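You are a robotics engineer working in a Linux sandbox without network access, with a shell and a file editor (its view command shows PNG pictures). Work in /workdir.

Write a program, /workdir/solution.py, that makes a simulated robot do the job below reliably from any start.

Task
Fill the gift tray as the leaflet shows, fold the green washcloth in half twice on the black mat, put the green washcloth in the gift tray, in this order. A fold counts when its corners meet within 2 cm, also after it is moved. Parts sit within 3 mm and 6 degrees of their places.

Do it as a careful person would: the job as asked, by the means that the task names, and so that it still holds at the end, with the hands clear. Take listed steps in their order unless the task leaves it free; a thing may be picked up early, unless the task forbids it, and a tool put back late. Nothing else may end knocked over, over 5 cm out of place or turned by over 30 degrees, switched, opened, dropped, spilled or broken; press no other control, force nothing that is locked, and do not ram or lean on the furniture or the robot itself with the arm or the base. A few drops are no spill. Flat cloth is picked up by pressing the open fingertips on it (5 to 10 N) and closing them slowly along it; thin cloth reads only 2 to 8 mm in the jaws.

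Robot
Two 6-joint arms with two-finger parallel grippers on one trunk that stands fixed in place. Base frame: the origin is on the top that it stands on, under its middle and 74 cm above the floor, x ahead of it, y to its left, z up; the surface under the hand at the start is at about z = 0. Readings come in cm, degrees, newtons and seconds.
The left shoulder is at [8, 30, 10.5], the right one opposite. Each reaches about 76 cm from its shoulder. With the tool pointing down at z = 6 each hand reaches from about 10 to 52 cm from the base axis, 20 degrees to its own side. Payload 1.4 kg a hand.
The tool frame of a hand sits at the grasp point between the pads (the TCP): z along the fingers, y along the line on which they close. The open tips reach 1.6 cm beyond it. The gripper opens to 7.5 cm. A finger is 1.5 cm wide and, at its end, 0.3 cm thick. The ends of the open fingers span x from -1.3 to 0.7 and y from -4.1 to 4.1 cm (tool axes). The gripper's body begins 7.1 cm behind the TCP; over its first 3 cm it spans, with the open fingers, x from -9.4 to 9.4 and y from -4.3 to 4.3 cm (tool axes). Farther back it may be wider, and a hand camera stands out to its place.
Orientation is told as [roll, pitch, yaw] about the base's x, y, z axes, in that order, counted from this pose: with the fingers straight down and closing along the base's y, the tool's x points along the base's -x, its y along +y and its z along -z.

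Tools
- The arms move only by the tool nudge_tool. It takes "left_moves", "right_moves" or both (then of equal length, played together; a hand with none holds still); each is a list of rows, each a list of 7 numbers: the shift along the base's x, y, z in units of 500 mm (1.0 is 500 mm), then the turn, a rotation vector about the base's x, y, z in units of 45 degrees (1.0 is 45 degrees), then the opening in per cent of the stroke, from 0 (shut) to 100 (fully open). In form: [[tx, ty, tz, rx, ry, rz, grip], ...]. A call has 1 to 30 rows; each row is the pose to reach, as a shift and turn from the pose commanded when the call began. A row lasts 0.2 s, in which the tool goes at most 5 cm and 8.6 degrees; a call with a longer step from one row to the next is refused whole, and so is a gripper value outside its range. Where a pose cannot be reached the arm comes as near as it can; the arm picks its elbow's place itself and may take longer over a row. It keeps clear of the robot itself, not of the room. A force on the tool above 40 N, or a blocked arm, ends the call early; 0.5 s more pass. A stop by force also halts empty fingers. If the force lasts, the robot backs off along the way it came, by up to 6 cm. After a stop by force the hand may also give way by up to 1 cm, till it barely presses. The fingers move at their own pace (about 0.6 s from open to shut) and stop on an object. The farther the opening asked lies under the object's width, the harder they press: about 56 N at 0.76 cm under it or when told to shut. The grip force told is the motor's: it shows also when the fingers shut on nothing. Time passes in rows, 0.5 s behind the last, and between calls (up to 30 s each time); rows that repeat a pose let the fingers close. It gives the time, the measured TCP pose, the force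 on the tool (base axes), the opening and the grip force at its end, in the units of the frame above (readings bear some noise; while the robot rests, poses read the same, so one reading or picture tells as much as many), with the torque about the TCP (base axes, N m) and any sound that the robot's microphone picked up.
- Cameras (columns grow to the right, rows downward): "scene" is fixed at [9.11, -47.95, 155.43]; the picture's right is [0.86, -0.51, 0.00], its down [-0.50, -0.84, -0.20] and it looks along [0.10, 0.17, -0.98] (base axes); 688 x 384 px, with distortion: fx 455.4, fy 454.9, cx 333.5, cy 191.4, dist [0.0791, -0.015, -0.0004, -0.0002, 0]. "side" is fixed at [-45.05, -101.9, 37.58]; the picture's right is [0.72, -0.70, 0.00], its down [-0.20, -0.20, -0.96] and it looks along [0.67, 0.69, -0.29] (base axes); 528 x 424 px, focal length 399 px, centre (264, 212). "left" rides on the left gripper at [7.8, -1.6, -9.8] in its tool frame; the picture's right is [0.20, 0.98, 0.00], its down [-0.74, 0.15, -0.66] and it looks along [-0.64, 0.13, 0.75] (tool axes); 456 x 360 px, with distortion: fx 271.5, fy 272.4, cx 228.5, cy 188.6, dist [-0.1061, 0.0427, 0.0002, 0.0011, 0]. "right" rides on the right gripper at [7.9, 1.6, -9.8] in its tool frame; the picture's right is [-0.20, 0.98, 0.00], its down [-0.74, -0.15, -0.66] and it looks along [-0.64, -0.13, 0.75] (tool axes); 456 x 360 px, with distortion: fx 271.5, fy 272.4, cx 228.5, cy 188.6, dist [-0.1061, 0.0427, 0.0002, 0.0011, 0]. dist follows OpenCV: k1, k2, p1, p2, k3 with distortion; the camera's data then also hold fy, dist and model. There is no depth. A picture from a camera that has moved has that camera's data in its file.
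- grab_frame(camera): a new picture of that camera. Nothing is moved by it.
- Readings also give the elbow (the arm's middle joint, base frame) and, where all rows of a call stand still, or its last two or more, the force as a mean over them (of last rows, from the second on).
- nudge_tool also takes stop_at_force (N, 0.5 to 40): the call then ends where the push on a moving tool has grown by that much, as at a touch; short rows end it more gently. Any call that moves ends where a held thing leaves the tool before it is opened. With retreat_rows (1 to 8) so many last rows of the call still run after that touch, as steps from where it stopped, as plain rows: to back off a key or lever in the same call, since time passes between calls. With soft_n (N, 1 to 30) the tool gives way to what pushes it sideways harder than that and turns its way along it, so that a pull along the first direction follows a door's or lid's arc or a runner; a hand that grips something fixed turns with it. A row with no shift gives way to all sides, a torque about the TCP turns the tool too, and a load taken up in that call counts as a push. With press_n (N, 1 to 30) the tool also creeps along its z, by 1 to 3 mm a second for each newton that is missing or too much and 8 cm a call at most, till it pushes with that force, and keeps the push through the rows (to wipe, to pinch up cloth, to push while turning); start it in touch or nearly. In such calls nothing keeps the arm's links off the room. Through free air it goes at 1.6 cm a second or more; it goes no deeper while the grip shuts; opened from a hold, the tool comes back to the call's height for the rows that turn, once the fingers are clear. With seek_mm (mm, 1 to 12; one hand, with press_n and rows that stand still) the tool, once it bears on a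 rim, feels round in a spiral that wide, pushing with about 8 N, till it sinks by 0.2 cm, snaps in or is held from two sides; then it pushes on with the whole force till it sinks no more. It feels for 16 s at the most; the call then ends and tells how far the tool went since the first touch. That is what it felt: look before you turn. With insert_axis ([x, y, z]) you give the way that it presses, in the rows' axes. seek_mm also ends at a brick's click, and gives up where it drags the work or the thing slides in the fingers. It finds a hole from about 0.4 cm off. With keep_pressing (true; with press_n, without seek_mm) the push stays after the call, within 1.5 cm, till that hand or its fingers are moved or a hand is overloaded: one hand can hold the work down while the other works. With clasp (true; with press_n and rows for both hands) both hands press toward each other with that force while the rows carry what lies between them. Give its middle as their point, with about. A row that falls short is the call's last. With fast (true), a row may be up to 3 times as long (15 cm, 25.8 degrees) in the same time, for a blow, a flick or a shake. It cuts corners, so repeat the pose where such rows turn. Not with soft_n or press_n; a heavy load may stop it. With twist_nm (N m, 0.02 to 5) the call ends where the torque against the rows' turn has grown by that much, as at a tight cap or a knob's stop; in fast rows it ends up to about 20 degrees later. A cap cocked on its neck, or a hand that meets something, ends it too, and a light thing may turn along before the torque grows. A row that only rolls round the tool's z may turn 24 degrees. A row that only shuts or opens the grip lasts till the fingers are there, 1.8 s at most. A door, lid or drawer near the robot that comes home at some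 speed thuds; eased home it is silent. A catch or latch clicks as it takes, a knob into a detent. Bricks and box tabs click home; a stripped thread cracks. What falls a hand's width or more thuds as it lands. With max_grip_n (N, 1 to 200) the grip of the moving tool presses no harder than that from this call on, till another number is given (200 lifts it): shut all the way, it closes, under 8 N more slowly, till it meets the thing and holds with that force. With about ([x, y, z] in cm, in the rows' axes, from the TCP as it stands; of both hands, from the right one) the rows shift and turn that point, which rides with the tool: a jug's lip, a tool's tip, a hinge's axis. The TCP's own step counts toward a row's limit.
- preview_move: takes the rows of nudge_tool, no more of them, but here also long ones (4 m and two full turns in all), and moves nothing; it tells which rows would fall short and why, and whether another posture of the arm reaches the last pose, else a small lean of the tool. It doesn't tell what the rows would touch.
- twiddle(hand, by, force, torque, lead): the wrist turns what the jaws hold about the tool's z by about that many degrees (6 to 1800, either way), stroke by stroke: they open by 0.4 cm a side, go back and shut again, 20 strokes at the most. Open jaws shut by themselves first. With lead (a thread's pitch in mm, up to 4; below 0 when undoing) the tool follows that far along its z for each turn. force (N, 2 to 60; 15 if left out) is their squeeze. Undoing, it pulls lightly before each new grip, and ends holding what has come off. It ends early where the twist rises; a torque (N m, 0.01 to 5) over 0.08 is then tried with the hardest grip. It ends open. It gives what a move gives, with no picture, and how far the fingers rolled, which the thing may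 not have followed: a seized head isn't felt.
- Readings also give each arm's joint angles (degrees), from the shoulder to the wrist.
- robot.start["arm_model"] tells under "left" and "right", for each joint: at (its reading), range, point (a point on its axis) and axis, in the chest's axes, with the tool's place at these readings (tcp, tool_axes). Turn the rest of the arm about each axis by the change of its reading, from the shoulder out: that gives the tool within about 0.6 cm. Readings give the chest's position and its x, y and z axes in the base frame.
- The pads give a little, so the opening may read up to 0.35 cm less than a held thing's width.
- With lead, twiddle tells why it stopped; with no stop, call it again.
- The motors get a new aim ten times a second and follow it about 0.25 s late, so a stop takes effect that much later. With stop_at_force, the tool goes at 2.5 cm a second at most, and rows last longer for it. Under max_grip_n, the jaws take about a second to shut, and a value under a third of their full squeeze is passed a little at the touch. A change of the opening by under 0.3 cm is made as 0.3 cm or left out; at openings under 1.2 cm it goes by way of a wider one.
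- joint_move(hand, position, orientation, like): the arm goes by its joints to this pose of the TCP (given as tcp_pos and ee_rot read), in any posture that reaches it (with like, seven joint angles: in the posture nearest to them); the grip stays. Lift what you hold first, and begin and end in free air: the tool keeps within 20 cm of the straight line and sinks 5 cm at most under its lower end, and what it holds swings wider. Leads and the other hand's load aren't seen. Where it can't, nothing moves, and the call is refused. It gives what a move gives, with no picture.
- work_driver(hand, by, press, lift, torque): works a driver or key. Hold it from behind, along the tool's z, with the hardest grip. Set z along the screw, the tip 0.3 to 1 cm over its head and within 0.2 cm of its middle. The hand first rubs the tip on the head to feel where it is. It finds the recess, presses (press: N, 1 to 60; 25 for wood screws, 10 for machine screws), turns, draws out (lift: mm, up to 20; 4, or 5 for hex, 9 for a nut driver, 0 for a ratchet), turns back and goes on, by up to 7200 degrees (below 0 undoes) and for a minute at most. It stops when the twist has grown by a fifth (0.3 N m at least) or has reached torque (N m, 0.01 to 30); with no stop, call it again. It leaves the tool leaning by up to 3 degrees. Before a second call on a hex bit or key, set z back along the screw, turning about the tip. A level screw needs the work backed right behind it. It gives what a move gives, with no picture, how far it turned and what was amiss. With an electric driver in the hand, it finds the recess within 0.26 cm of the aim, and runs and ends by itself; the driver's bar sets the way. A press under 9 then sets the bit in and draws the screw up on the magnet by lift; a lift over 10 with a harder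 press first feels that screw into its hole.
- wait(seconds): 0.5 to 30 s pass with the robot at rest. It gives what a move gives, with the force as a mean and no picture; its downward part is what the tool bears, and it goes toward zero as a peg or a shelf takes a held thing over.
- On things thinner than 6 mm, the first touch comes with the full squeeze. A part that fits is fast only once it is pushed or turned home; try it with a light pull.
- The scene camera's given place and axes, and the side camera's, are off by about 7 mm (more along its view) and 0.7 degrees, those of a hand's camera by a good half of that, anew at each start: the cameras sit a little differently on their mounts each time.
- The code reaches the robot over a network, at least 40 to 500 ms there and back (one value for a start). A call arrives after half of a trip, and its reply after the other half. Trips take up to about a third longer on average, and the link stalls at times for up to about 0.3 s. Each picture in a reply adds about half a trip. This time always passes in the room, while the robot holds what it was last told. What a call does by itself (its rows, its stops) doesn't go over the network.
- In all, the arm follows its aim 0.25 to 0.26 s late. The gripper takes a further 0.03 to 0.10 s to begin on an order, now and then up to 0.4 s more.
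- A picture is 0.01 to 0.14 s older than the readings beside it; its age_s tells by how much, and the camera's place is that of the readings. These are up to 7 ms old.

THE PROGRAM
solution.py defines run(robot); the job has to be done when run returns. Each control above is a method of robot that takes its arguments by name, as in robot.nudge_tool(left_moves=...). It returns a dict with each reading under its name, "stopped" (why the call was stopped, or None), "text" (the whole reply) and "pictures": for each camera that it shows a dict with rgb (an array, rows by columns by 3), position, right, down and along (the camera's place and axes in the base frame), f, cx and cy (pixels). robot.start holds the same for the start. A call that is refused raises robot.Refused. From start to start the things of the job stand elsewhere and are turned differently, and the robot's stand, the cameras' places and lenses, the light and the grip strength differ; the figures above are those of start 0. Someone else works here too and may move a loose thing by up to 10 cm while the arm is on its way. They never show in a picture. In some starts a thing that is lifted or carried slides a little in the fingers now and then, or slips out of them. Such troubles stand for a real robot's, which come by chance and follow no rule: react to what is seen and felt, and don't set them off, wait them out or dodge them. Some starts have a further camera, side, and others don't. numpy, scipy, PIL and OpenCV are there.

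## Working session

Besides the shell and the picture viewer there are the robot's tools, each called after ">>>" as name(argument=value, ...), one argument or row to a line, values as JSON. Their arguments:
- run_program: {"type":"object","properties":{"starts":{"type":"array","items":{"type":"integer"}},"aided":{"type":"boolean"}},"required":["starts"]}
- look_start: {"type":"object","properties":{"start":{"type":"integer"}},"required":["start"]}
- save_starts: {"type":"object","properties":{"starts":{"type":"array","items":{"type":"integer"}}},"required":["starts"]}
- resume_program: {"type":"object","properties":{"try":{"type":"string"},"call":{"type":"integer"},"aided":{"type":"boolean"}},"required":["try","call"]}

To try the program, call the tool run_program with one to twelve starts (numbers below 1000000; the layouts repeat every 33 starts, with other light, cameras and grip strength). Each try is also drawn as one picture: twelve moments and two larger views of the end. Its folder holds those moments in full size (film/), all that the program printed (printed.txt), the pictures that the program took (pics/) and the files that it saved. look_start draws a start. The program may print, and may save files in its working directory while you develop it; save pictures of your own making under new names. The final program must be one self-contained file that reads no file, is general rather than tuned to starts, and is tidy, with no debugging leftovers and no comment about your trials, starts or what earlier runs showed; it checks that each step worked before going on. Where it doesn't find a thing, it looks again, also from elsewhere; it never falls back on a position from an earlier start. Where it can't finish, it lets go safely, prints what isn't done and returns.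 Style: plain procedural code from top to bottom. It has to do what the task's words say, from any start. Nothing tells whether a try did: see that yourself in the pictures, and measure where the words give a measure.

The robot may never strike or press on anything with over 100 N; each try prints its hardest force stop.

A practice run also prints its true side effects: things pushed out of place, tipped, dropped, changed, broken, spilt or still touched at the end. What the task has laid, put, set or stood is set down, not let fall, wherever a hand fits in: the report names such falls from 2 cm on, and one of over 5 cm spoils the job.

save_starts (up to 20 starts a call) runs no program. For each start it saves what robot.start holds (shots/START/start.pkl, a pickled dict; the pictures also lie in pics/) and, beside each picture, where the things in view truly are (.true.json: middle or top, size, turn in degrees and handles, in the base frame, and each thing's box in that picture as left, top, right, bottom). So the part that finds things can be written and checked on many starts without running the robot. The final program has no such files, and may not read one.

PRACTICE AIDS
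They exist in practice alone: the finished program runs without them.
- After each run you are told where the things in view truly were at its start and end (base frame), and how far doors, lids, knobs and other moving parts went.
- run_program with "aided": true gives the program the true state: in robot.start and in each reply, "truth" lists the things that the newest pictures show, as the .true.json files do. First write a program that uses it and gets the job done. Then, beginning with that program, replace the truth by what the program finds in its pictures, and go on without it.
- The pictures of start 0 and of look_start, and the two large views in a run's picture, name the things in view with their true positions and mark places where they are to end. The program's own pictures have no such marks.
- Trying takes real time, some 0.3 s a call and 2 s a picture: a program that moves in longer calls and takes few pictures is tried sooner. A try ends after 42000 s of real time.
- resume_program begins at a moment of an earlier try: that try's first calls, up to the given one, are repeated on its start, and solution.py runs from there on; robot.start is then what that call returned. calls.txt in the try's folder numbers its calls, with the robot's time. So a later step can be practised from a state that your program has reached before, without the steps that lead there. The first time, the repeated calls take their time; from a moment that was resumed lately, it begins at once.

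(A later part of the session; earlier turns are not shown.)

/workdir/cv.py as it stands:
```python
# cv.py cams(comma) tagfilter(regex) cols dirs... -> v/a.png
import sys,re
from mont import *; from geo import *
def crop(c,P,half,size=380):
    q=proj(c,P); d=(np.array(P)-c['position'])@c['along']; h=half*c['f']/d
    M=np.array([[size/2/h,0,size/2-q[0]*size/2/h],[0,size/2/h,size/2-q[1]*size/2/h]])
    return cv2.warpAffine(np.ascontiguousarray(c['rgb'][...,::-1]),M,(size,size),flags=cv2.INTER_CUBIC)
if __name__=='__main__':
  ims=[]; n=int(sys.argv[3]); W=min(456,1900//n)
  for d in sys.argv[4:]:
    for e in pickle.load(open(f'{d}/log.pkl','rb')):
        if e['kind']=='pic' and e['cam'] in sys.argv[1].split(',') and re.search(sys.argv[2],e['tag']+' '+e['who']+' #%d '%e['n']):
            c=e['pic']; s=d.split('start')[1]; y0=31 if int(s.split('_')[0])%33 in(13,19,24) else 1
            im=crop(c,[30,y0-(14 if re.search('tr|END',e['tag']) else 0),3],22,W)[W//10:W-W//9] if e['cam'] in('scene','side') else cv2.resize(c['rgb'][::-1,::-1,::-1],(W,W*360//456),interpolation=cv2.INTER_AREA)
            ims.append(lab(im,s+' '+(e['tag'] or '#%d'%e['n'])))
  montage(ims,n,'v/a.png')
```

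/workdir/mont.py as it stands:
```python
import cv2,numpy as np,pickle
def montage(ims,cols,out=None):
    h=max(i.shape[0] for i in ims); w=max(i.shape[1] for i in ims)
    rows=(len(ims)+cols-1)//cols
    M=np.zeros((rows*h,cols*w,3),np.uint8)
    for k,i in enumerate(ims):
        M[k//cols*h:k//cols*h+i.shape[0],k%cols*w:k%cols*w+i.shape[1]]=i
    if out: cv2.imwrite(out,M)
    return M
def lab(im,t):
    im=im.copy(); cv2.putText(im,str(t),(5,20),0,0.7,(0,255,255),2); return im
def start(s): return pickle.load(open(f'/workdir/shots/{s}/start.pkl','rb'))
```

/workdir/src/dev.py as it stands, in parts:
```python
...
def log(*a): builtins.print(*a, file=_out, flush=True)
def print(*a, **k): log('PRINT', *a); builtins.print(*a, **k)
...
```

View /workdir/v/a.png

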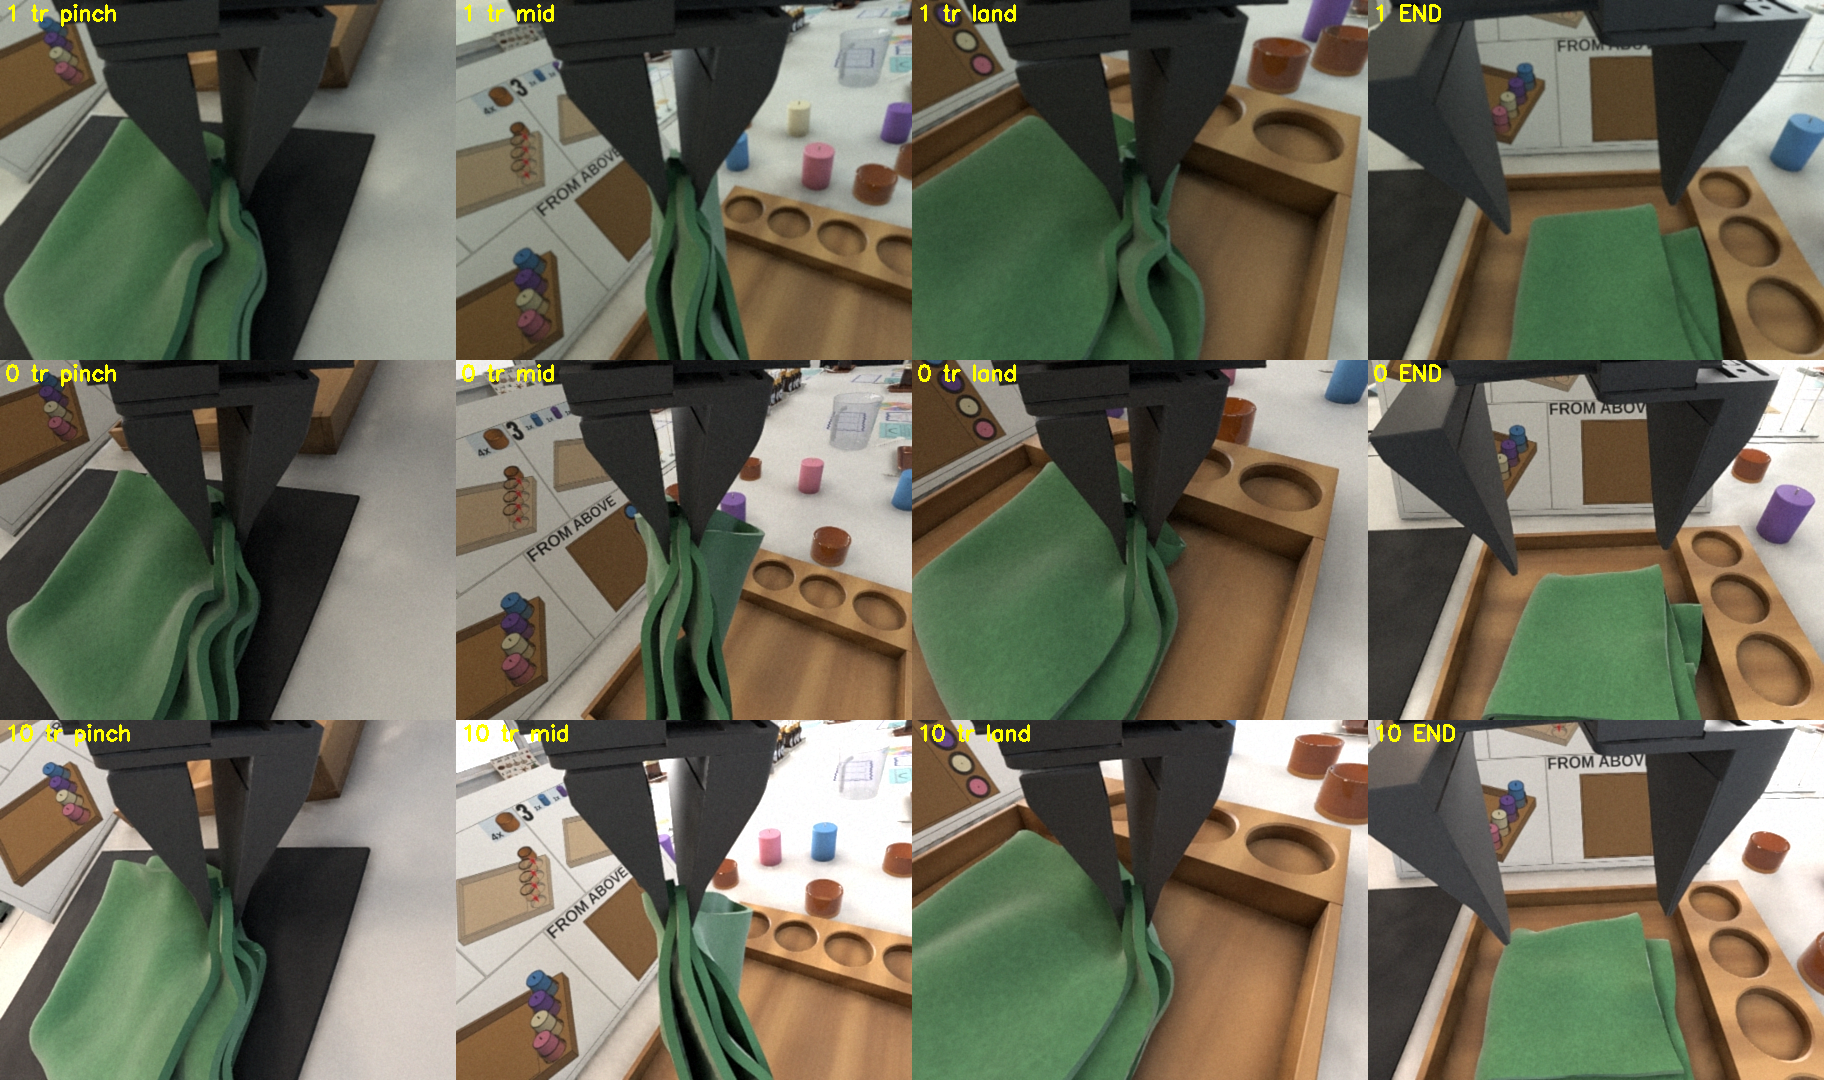

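```bash
cd /workdir && python3 cv.py right,left 'F1|f2 pinch|f2 mid|F2' 5 runs/009_start{1,2}; grep -E "^#|CLOTH" runs/009_start2/out.txt | sed -n '10,24p' | cut -c1-330
```

```text
#10 pic scene cloth<MAIN<run
CLOTH start [[14.9, 15.6, 0.6], [15.6, -12.5, 0.6], [44.0, -12.3, 0.6], [43.3, 15.8, 0.6]] top 0.7 open 1.0 f1 28.4 28.4 all 40.3 outline [[14.9, 15.6], [15.6, -12.5], [44.0, -12.3], [43.3, 15.8]]
#11 t=16.8 16r 9s  | l [44.03, 12.49, 5.08] [-1.8, -21.1, -90.8] F[-2.0, 0.3, 0.1] g4.2 | r [44.74, -11.74, 3.55] [4.7, -20.5, 90.1] F[0.1, 0.0, 1.1] g4.2  
#12 pic left pinch<MAIN<run
#13 pic right pinch<MAIN<run
#14 t=18.3 1r 6s  | l [44.03, 12.49, 2.5] [-2.1, -20.9, -90.7] F[-2.9, 1.2, 1.2] g4.2 | r [44.79, -11.66, 2.18] [4.8, -20.9, 90.6] F[-0.7, -0.5, 5.1] g4.2  
#15 t=19.7 4r 17s {'press_n': 7} | l [43.97, 12.32, 2.29] [-2.1, -21.0, -90.7] F[3.0, -0.4, 6.4] g4.2 | r [44.77, -11.65, 2.11] [4.8, -20.9, 90.5] F[1.7, 0.5, 10.4] g4.2  
#16 t=22.1 8r 28s {'press_n': 7} | l [43.24, 11.88, 2.54] [-0.3, -21.7, -90.9] F[0.6, 1.0, 9.2] g0.25 | r [43.4, -11.45, 2.2] [4.6, -21.1, 89.9] F[1.2, 0.3, 9.8] g0.28  
#17 t=25.1 12r 31s  | l [24.3, 12.76, 6.23] [-4.2, -21.6, -91.0] F[5.0, -3.5, 2.1] g0.25 | r [25.4, -11.09, 5.37] [6.1, -20.5, 91.4] F[4.3, 1.3, 2.0] g0.22  
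#18 pic left cloth<MAIN<run
#19 pic right cloth<MAIN<run
CLOTH f1 mid [[16.0, 15.8, 0.6], [15.8, -12.4, 0.6], [25.4, -11.7, 3.5], [25.1, 15.5, 4.4]] top 4.6 open 0.62 f1 9.9 10.1 all 29.7 outline [[16.0, 15.8], [15.8, -12.4], [32.0, -12.5], [32.5, 14.9]]
#20 t=26.9 4r 16s  | l [19.41, 12.93, 3.69] [-2.2, -22.6, -91.4] F[5.6, -3.6, 2.8] g0.25 | r [19.83, -11.27, 3.13] [3.5, -21.5, 91.3] F[3.9, 3.4, 3.2] g0.22  
#21 t=28.9 7r 14s  | l [18.43, 14.72, 9.99] [-4.2, -18.2, -90.1] F[-2.8, 3.2, -4.3] g3.02 | r [18.61, -12.98, 9.12] [6.5, -17.2, 89.9] F[-1.2, -1.4, -3.3] g3.02  
#22 t=31.1 8r 5s  | l [20.62, 11.69, 13.73] [-3.5, -11.7, -51.2] F[-1.3, 2.3, -2.1] g7.45 | r [22.03, -19.65, 12.96] [5.0, -9.9, 51.3] F[1.3, 1.9, -0.2] g7.48  
```

View /workdir/v/a.png

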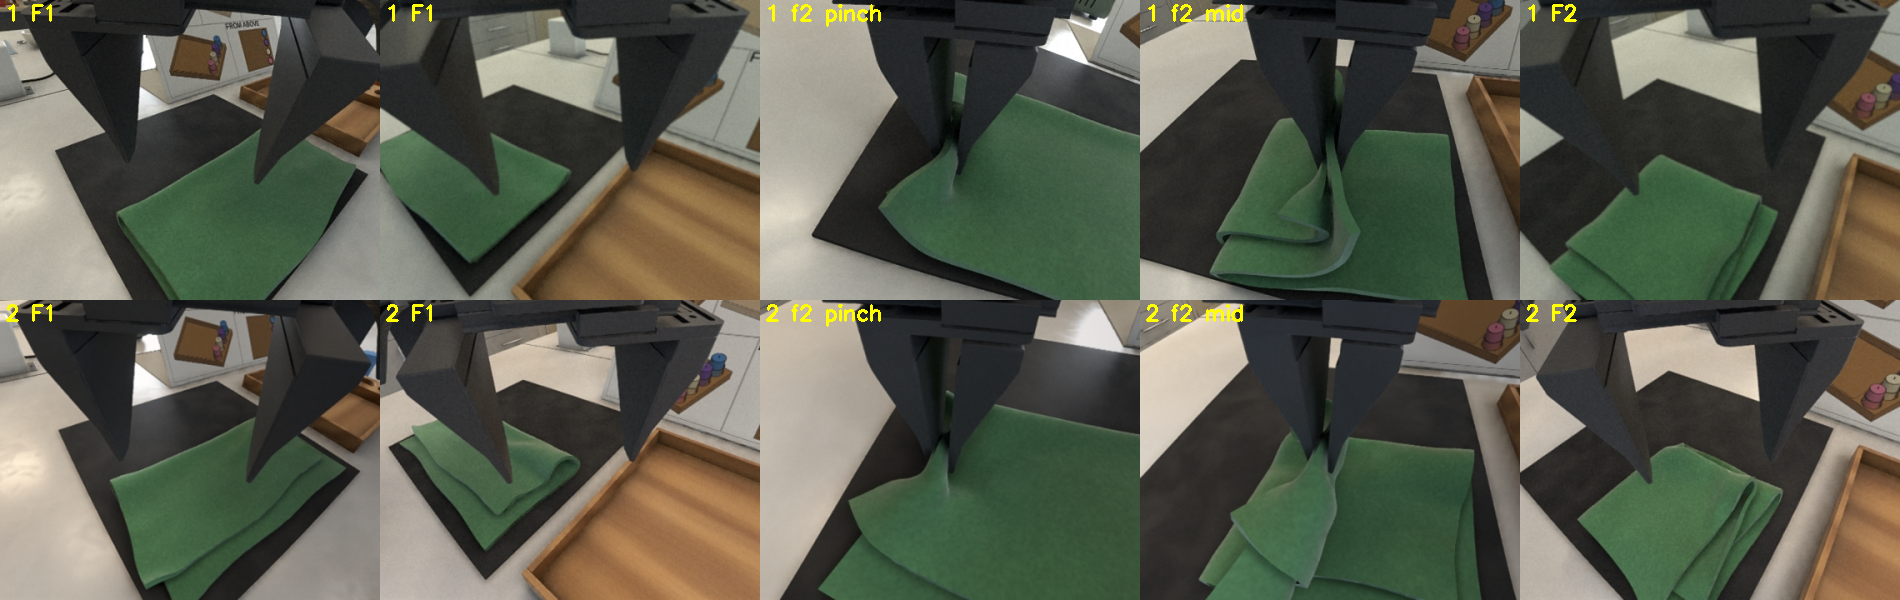

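```bash
cd /workdir && python3 - <<'E'
import re,glob,numpy as np
for d in sorted(glob.glob('runs/00[789]_start*')):
    s=d[5:]
    for l in open(d+'/out.txt'):
        m=re.match(r'CLOTH (F1|F2) (\[\[.*?\]\]) top (\S+)',l)
        if m:
            c=np.array(eval(m[2]))
            if m[1]=='F1': s+=' F1 dx %.1f %.1f z %.1f %.1f top %s'%(c[3,0]-c[0,0],c[2,0]-c[1,0],c[3,2],c[2,2],m[3])
            else: s+=' | F2 z %s top %s'%(c[[1,2,3,0],2],m[3])
    print(s)
E
python3 - <<'E'
import pickle,cv2,numpy as np
from mont import *
ims=[]
for s in (1,10):
  for e in pickle.load(open(f'/workdir/runs/009_start{s}/log.pkl','rb')):
    if e['kind']=='pic' and e['tag'] in('F1','F2') and e['cam']=='right':
        ims.append(cv2.resize(e['pic']['rgb'][::-1,::-1,::-1][120:,:330],None,fx=2.6,fy=2.6,interpolation=cv2.INTER_CUBIC))
montage(ims,2,'/workdir/v/a.png')
E
```

```text
007_start0 F1 dx 28.0 27.9 z 0.6 0.6 top 0.9 | F2 z [0.6 0.6 0.6 0.7] top 3.5
007_start1 F1 dx -1.8 -3.1 z 1.5 0.6 top 2.3 | F2 z [0.6 0.4 0.6 1.6] top 3.4
007_start2 F1 dx 27.9 27.2 z 0.6 0.6 top 1.8 | F2 z [0.6 0.6 0.6 2.7] top 4.2
007_start4 F1 dx -4.0 -3.4 z 1.0 0.4 top 2.4 | F2 z [0.6 0.3 1.2 0.4] top 4.4
007_start5 F1 dx -5.0 -4.7 z 1.1 1.3 top 2.3 | F2 z [0.6 0.3 0.3 2.8] top 4.6
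007_start6 F1 dx -1.2 20.0 z 0.6 0.6 top 3.5 | F2 z [1.8 0.6 0.3 0.3] top 5.1
007_start7 F1 dx 28.2 28.1 z 0.6 0.6 top 0.7 | F2 z [0.6 0.6 0.6 0.6] top 1.6
007_start8 F1 dx -3.2 -2.7 z 0.6 0.6 top 2.2 | F2 z [0.6 0.6 3.6 0.6] top 3.8
008_start0 F1 dx 1.2 1.0 z 2.0 1.7 top 2.0 | F2 z [0.6 1.3 1.8 2.8] top 4.1
008_start1 F1 dx 1.2 1.9 z 2.0 1.1 top 2.3 | F2 z [0.6 1.2 2.  3.1] top 4.4
008_start2 F1 dx 0.1 -1.5 z 1.8 1.3 top 2.1 | F2 z [0.6 1.2 1.8 3.7] top 5.4
008_start4 F1 dx 2.7 2.6 z 1.3 1.3 top 2.4 | F2 z [0.6 1.3 1.4 0.6] top 2.4
008_start5 F1 dx 1.5 1.5 z 1.9 1.9 top 1.9 | F2 z [0.6 1.2 2.  2.9] top 4.5
008_start6 F1 dx 1.1 1.1 z 1.9 1.2 top 2.0 | F2 z [0.6 1.2 1.9 3. ] top 4.2
008_start7 F1 dx 1.7 1.7 z 1.7 1.2 top 2.0 | F2 z [0.6 1.2 2.3 3.3] top 5.3
008_start8 F1 dx -1.2 -2.3 z 1.7 1.1 top 2.0 | F2 z [0.6 1.2 1.6 2.7] top 3.2
009_start0 F1 dx 0.1 -0.5 z 1.9 1.6 top 2.1 | F2 z [0.6 1.2 1.7 2.9] top 4.4
009_start1 F1 dx -0.4 -0.3 z 1.9 1.5 top 2.1 | F2 z [0.6 1.2 1.7 3.1] top 4.2
009_start10 F1 dx -0.2 0.3 z 1.9 1.4 top 2.1 | F2 z [0.6 1.3 1.8 2.8] top 4.0
009_start11 F1 dx 0.2 0.6 z 1.9 1.7 top 2.1 | F2 z [0.6 1.1 1.8 3.2] top 4.0
009_start12 F1 dx -0.7 0.1 z 1.8 1.6 top 2.1 | F2 z [0.6 1.2 1.8 2.9] top 4.0
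009_start2 F1 dx 3.2 3.1 z 2.0 1.2 top 3.4 | F2 z [0.6 1.2 1.6 1.3] top 4.7
009_start4 F1 dx -0.5 -1.1 z 1.9 1.5 top 2.1 | F2 z [0.6 0.9 1.5 2.7] top 4.4
009_start5 F1 dx 0.2 -0.3 z 2.0 1.5 top 2.1 | F2 z [0.6 1.1 1.6 3. ] top 4.2
009_start6 F1 dx 0.0 -0.6 z 1.9 1.6 top 2.1 | F2 z [0.6 1.3 1.8 2.8] top 4.4
009_start7 F1 dx -0.2 0.1 z 2.0 1.6 top 2.1 | F2 z [0.6 1.2 1.7 3.1] top 4.2
009_start8 F1 dx -0.3 0.2 z 1.9 1.6 top 2.1 | F2 z [0.6 1.2 1.7 2.8] top 3.9
009_start9 F1 dx 0.1 -0.5 z 1.9 1.6 top 2.0 | F2 z [0.6 1.3 1.9 2.9] top 4.3
```

View /workdir/v/a.png

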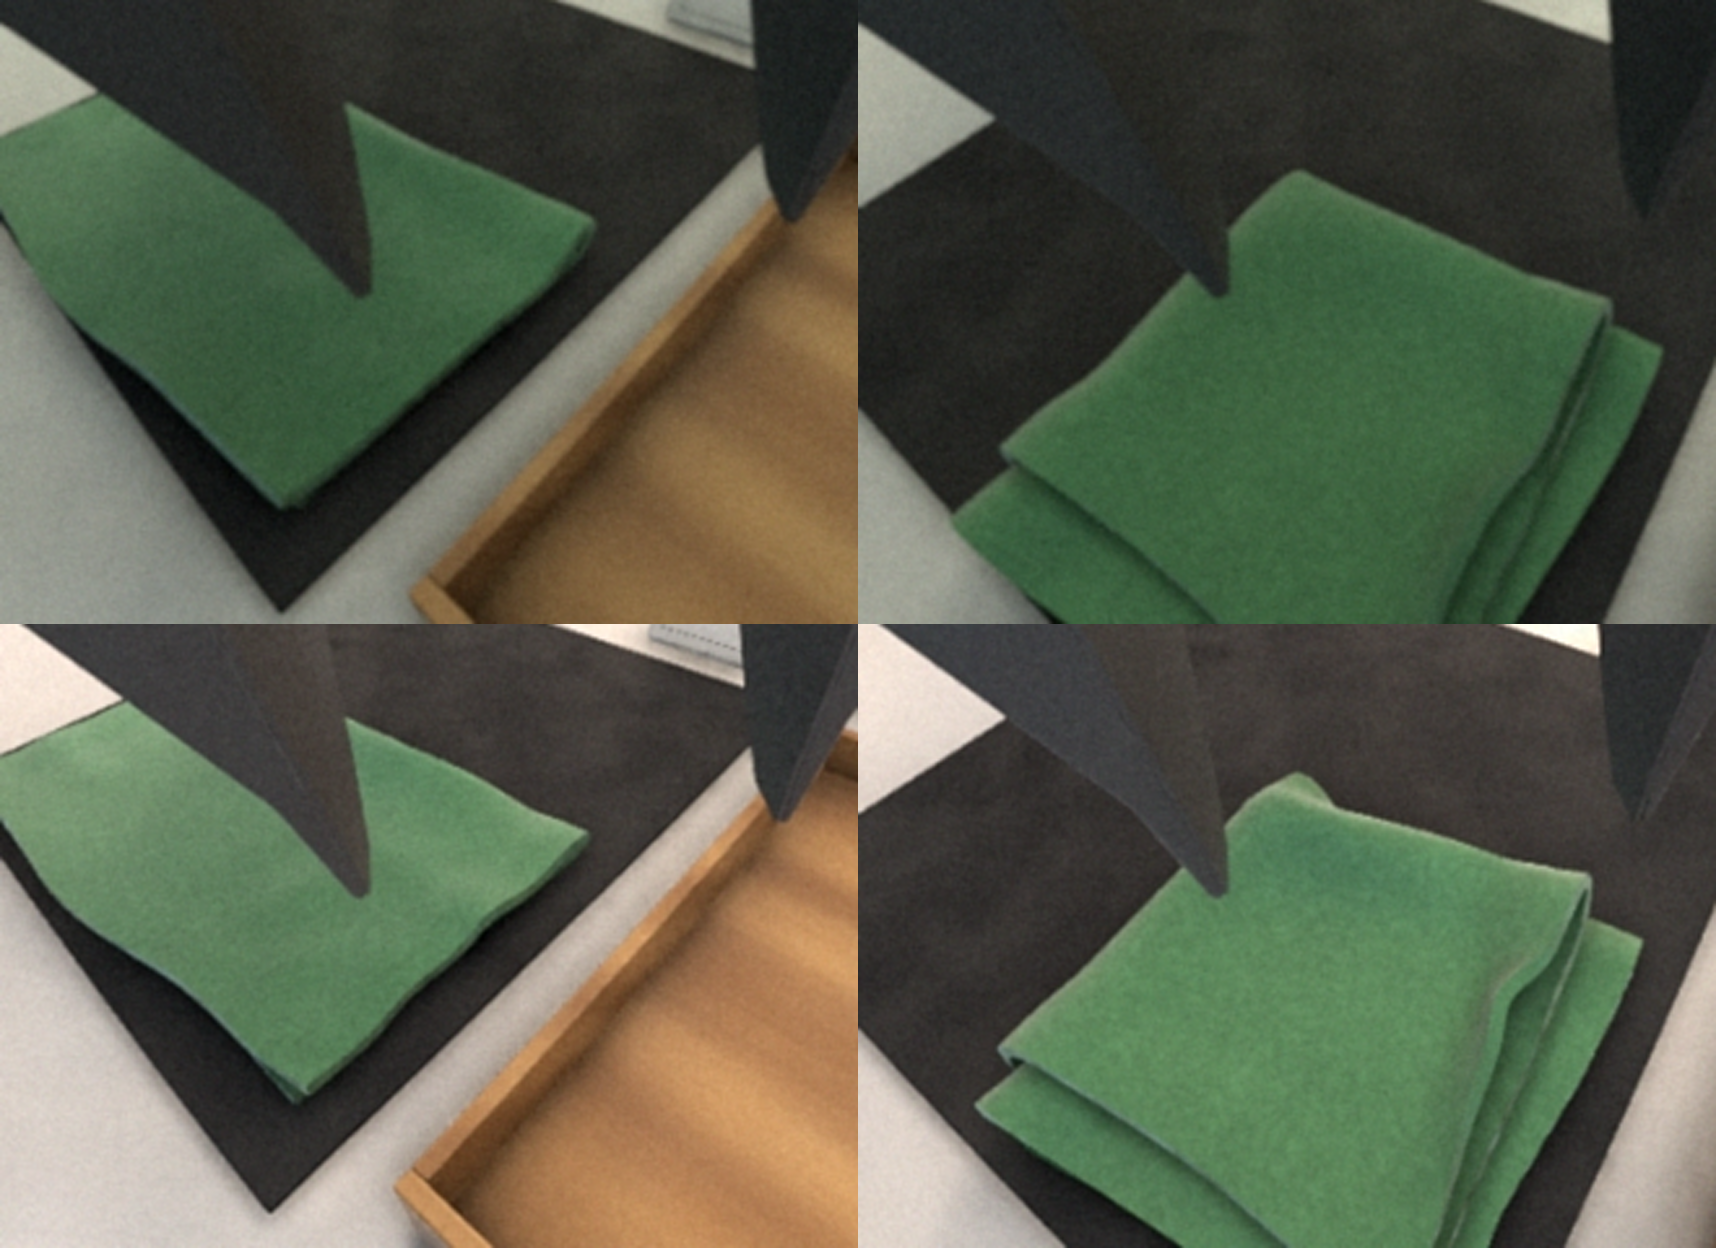

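```bash
cd /workdir && for s in 0 1 2 4 5 6 7 8 9 10 11 12; do echo -n "$s "; grep -E "^(touch|pinched f1|tips)" runs/009_start$s/out.txt | head -3 | sed -E 's/array|[(),]//g; s/ +/ /g' | tr '\n' ' '; echo; done; grep -E "^#|touch|pinched|tips" runs/009_start0/out.txt | grep -v " pic " | sed -n '4,34p' | cut -c1-250 | sed 's/, /,/g'; grep -h "force\b.*N\|STOP\|40 N" runs/009_start{4,10}/out.txt | cut -c1-400
```

```text
0 touch [-0.88 -0.14 0.82] [-0.99 0.14 0.86] pinched f1 [-2.47 -0.19 0.79] 0.34 [-2.52 0.19 0.83] 0.35 tips [ 2.07 -1.89 1.11] [2.06 1.04 1.09] 
1 touch [-1.08 -0.13 0.69] [-0.97 0.17 0.94] pinched f1 [-2.18 -0.3 0.6 ] 0.35 [-2.35 0.29 0.92] 0.37 tips [ 1.83 -1.81 0.99] [1.83 1.06 0.99] 
2 touch [-1.04 -0.27 0.44] [-0.92 0.09 1.65] pinched f1 [-1.71 -0.75 0.7 ] 0.25 [-2.27 0.34 1.7 ] 0.28 tips [ 1.87 -2.7 1.12] [2.38 1.66 1.37] 
4 touch [-0.88 -0.19 0.77] [-0.94 0.24 0.35] pinched f1 [-1.75 -0.36 0.6 ] 0.34 [-2.28 0.38 0.25] 0.36 tips [ 1.76 -1.79 0.99] [1.63 1.23 0.75] 
5 touch [-1. -0.08 0.85] [-0.73 0.13 0.9 ] pinched f1 [-2.5 -0.14 0.76] 0.59 [-2.38 0.3 0.83] 0.54 tips [ 2.09 -1.88 0.92] [2.07 1.13 0.88] 
6 touch [-1.05 -0.22 0.85] [-0.98 0.16 0.74] pinched f1 [-2.24 -0.33 0.78] 0.35 [-2.33 0.31 0.73] 0.36 tips [ 2.01 -1.84 0.87] [1.76 1.13 1.08] 
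7 touch [-0.98 -0.06 0.96] [-0.91 0.22 0.89] pinched f1 [-2.61 -0.19 0.91] 0.63 [-2.54 0.33 0.85] 0.38 tips [ 1.97 -1.9 0.9 ] [2.21 1.18 1.11] 
8 touch [-0.7 -0.02 0.79] [-0.69 0.33 0.71] pinched f1 [-1.97 -0.25 0.71] 0.53 [-2.17 0.46 0.79] 0.53 tips [ 1.83 -1.94 0.96] [1.92 1.2 1.08] 
9 touch [-1.05 -0.17 1.04] [-0.97 -0.01 0.92] pinched f1 [-2.5 -0.29 0.95] 0.5 [-2.48 0.15 0.87] 0.35 tips [ 1.94 -1.89 1.14] [2.27 1.05 1.08] 
10 touch [-1.02 -0.14 0.9 ] [-0.9 0.19 0.83] pinched f1 [-2.11 -0.32 0.79] 0.34 [-1.62 0.3 0.88] 0.67 tips [ 1.71 -2.11 1.05] [1.76 1.14 1. ] 
11 touch [-0.92 -0.13 0.81] [-0.79 0.05 0.8 ] pinched f1 [-2.42 -0.25 0.73] 0.34 [-2.41 0.22 0.78] 0.5 tips [ 2.06 -1.84 0.98] [2.25 1.15 1.06] 
12 touch [-1.14 -0.05 0.78] [-0.91 0.12 1.04] pinched f1 [-2.18 -0.26 0.67] 0.35 [-2.28 0.3 1.02] 0.36 tips [ 1.77 -1.67 0.99] [1.94 1.23 1.07] 
#11 t=15.9 16r 8s  | l [42.6,14.69,4.47] [1.3,-19.1,-92.0] F[-1.9,0.5,-0.1] g4.2 | r [42.77,-11.2,4.86] [-1.6,-19.5,86.3] F[-1.6,-0.1,-0.1] g4.2  
#14 t=17.5 1r 7s  | l [42.61,14.77,2.4] [1.4,-19.1,-92.0] F[-3.7,0.6,1.0] g4.2 | r [42.7,-11.19,2.57] [-1.1,-19.3,86.8] F[-9.1,-2.9,-0.4] g4.2  
#15 t=18.8 4r 14s {'press_n': 7} | l [42.53,14.57,2.26] [1.4,-19.1,-92.0] F[3.1,1.1,9.4] g4.21 | r [42.64,-11.04,2.46] [-1.1,-19.3,87.0] F[-1.0,-1.2,4.9] g4.2  
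touch [-0.88 -0.14  0.82] [-0.99  0.14  0.86]
#16 t=21.4 8r 27s {'press_n': 7} | l [40.94,14.52,2.23] [1.2,-19.1,-91.3] F[-1.3,3.1,9.6] g0.34 | r [41.1,-10.96,2.43] [-0.6,-19.1,85.9] F[-0.7,-1.4,9.5] g0.35  
pinched f1 (array([-2.47,-0.19, 0.79]),0.34) (array([-2.52, 0.19, 0.83]),0.35)
#17 t=24.4 12r 36s  | l [22.68,13.9,5.81] [0.8,-19.1,-93.0] F[5.6,-1.6,2.9] g0.34 | r [22.99,-11.0,5.94] [-0.3,-19.9,86.8] F[5.2,4.2,2.1] g0.35  
#20 t=26.1 4r 16s  | l [17.09,13.65,3.22] [1.7,-20.0,-92.3] F[2.7,-0.9,3.6] g0.34 | r [17.28,-11.21,3.44] [-1.5,-21.2,86.7] F[3.7,1.8,2.6] g0.35  
tips [ 2.07 -1.89  1.11] [2.06 1.04 1.09]
#21 t=28.1 7r 18s  | l [16.72,14.22,9.65] [0.5,-19.0,-91.9] F[0.5,-0.5,-3.3] g3.0 | r [16.74,-11.67,9.91] [-0.1,-19.8,86.7] F[-0.3,-1.2,-3.0] g3.04  
#22 t=30.3 8r 6s  | l [22.44,11.58,13.35] [-0.2,-13.7,-52.2] F[-1.7,1.5,-1.7] g7.47 | r [21.99,-19.1,13.44] [0.3,-15.0,46.6] F[-0.9,-1.4,-3.7] g7.49  
#26 t=33.3 10r 5s  | r [30.82,-36.02,13.08] [-0.2,-7.5,-3.9] F[-1.7,0.7,-2.3] g7.49  
#27 t=35.9 10r 6s  | l [21.53,13.62,4.65] [-1.1,-2.8,-1.9] F[-0.9,-0.5,0.8] g5.47  
#29 t=37.4 1r 7s  | l [21.44,13.6,2.6] [-1.1,-3.1,-1.5] F[4.5,-0.9,5.6] g5.47  
#30 t=38.8 4r 13s {'press_n': 7} | l [21.42,13.62,2.53] [-1.3,-3.3,-1.5] F[1.5,-0.2,7.8] g5.46  
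touch [-0.06 -1.31  1.04]
#31 t=46.5 12r 93s {'press_n': 7} | l [21.41,11.47,2.47] [-2.2,-2.8,-1.3] F[0.2,1.0,11.7] g0.81  
pinched f2 (array([-0.06,-3.47, 0.97]),0.81)
#33 t=49.6 12r 35s  | l [21.56,-4.2,7.41] [0.5,-4.1,-1.6] F[-3.2,6.2,-2.5] g0.72  
#35 t=51.2 4r 15s  | l [21.65,-9.53,4.29] [-0.4,-4.1,-1.7] F[-2.2,7.5,0.4] g0.74  
tips [-0.23  3.55  2.69]
#36 t=53.2 7r 21s  | l [21.83,-10.31,10.89] [-1.6,-4.2,-1.7] F[-3.8,9.1,-3.8] g2.99  
#37 t=57.8 20r 14s  | l [30.62,36.45,12.92] [0.6,-5.6,-1.6] F[2.4,-0.9,-0.3] g2.99  
#38 t=60.6 11r 8s  | r [23.94,-8.2,13.11] [0.8,-7.4,40.9] F[-0.6,-2.1,-1.4] g7.49  
#41 t=64.7 16r 8s  | r [16.61,-10.61,5.53] [10.5,-3.5,-49.6] F[2.9,1.3,0.7] g6.49  
#43 t=65.8 1r 5s  | r [16.4,-10.52,3.44] [11.3,-3.5,-49.6] F[2.5,-2.0,5.4] g6.49  
#44 t=67.3 4r 14s {'press_n': 7} | r [16.47,-10.55,3.13] [11.4,-3.5,-49.7] F[-1.9,-1.4,9.8] g6.47  
touch [1.3  1.38 1.14]
#45 t=70.9 14r 53s {'press_n': 7} | r [18.5,-8.09,3.56] [26.0,-1.2,-50.7] F[-2.0,-3.7,11.0] g0.9  
pinched tr (array([3.64,4.18,1.31]),0.9)
#47 t=77.6 30r 114s  | r [31.77,-20.7,21.72] [9.6,-12.1,-50.5] F[0.1,0.8,-0.8] g0.81  
#45 t=83.6 12r 44s {'press_n': 7} | r [16.22, -8.67, 3.67] [38.6, -0.5, -47.5] F[-0.2, -0.3, 0.1] g0.9 stopped in row 12 (right hand): the force on the tool passed its limit at 40 N (the readings are from after the stop); the commanded pose is now the measured one stops so far: 1, the hardest at 40 N stopped in row 12 (right hand): the force on the tool passed its limit at 40 N (the readings are f
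#46 t=84.7 1r 17s {'press_n': 7} | r [16.3, -8.64, 3.53] [38.5, -0.7, -47.4] F[0.7, -0.7, 6.4] g0.88  stops so far: 1, the hardest at 40 N
#48 t=92.3 30r 95s  | r [32.82, -15.06, 23.81] [14.3, -9.4, -47.1] F[-0.6, 2.0, -3.6] g0.86  stops so far: 1, the hardest at 40 N
#49 t=94.0 4r 17s  | r [34.48, -20.88, 23.99] [13.6, -12.2, -47.5] F[1.3, 1.6, 0.8] g0.86  stops so far: 1, the hardest at 40 N
#52 t=99.1 15r 46s  | r [26.11, -30.05, 4.55] [3.9, -6.0, -45.7] F[4.3, 1.5, 4.0] g0.85  stops so far: 1, the hardest at 40 N
#54 t=102.0 7r 26s  | r [25.77, -30.0, 11.23] [3.3, -5.8, -45.7] F[-0.8, -0.6, -2.1] g3.94  stops so far: 1, the hardest at 40 N
#55 t=105.0 10r 7s  | r [29.18, -28.77, 14.74] [1.4, -7.5, 9.1] F[-2.5, 0.0, -1.1] g7.45  stops so far: 1, the hardest at 40 N
#45 t=78.3 15r 35s {'press_n': 7} | r [18.93, -11.29, 2.29] [34.1, -4.0, -48.9] F[-0.4, -2.1, 0.9] g2.21 stopped in row 12 (right hand): the force on the tool passed its limit at 40 N (the readings are from after the stop); the commanded pose is now the measured one stops so far: 1, the hardest at 40 N stopped in row 12 (right hand): the force on the tool passed its limit at 40 N (the readings are
#46 t=80.5 2r 40s {'press_n': 7} | r [19.68, -10.5, 1.86] [34.6, -3.5, -48.9] F[-4.9, -4.2, 9.8] g0.76  stops so far: 1, the hardest at 40 N
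#48 t=87.4 30r 88s  | r [32.31, -19.15, 21.63] [10.1, -11.8, -48.3] F[1.8, 0.7, 2.2] g0.73  stops so far: 1, the hardest at 40 N
#49 t=88.9 4r 18s  | r [33.07, -25.35, 21.84] [8.8, -14.2, -48.6] F[5.4, 2.2, 4.3] g0.73  stops so far: 1, the hardest at 40 N
#52 t=92.8 14r 44s  | r [24.92, -33.18, 3.61] [0.3, -5.0, -46.1] F[2.5, 0.6, 3.7] g0.73  stops so far: 1, the hardest at 40 N
#54 t=95.0 7r 22s  | r [24.32, -33.29, 10.15] [-0.9, -4.5, -46.0] F[-4.3, 0.8, -4.1] g4.0  stops so far: 1, the hardest at 40 N
#55 t=97.8 10r 5s  | r [27.86, -29.53, 13.87] [-1.1, -3.5, 8.4] F[1.8, 0.3, 1.5] g7.5  stops so far: 1, the hardest at 40 N
```

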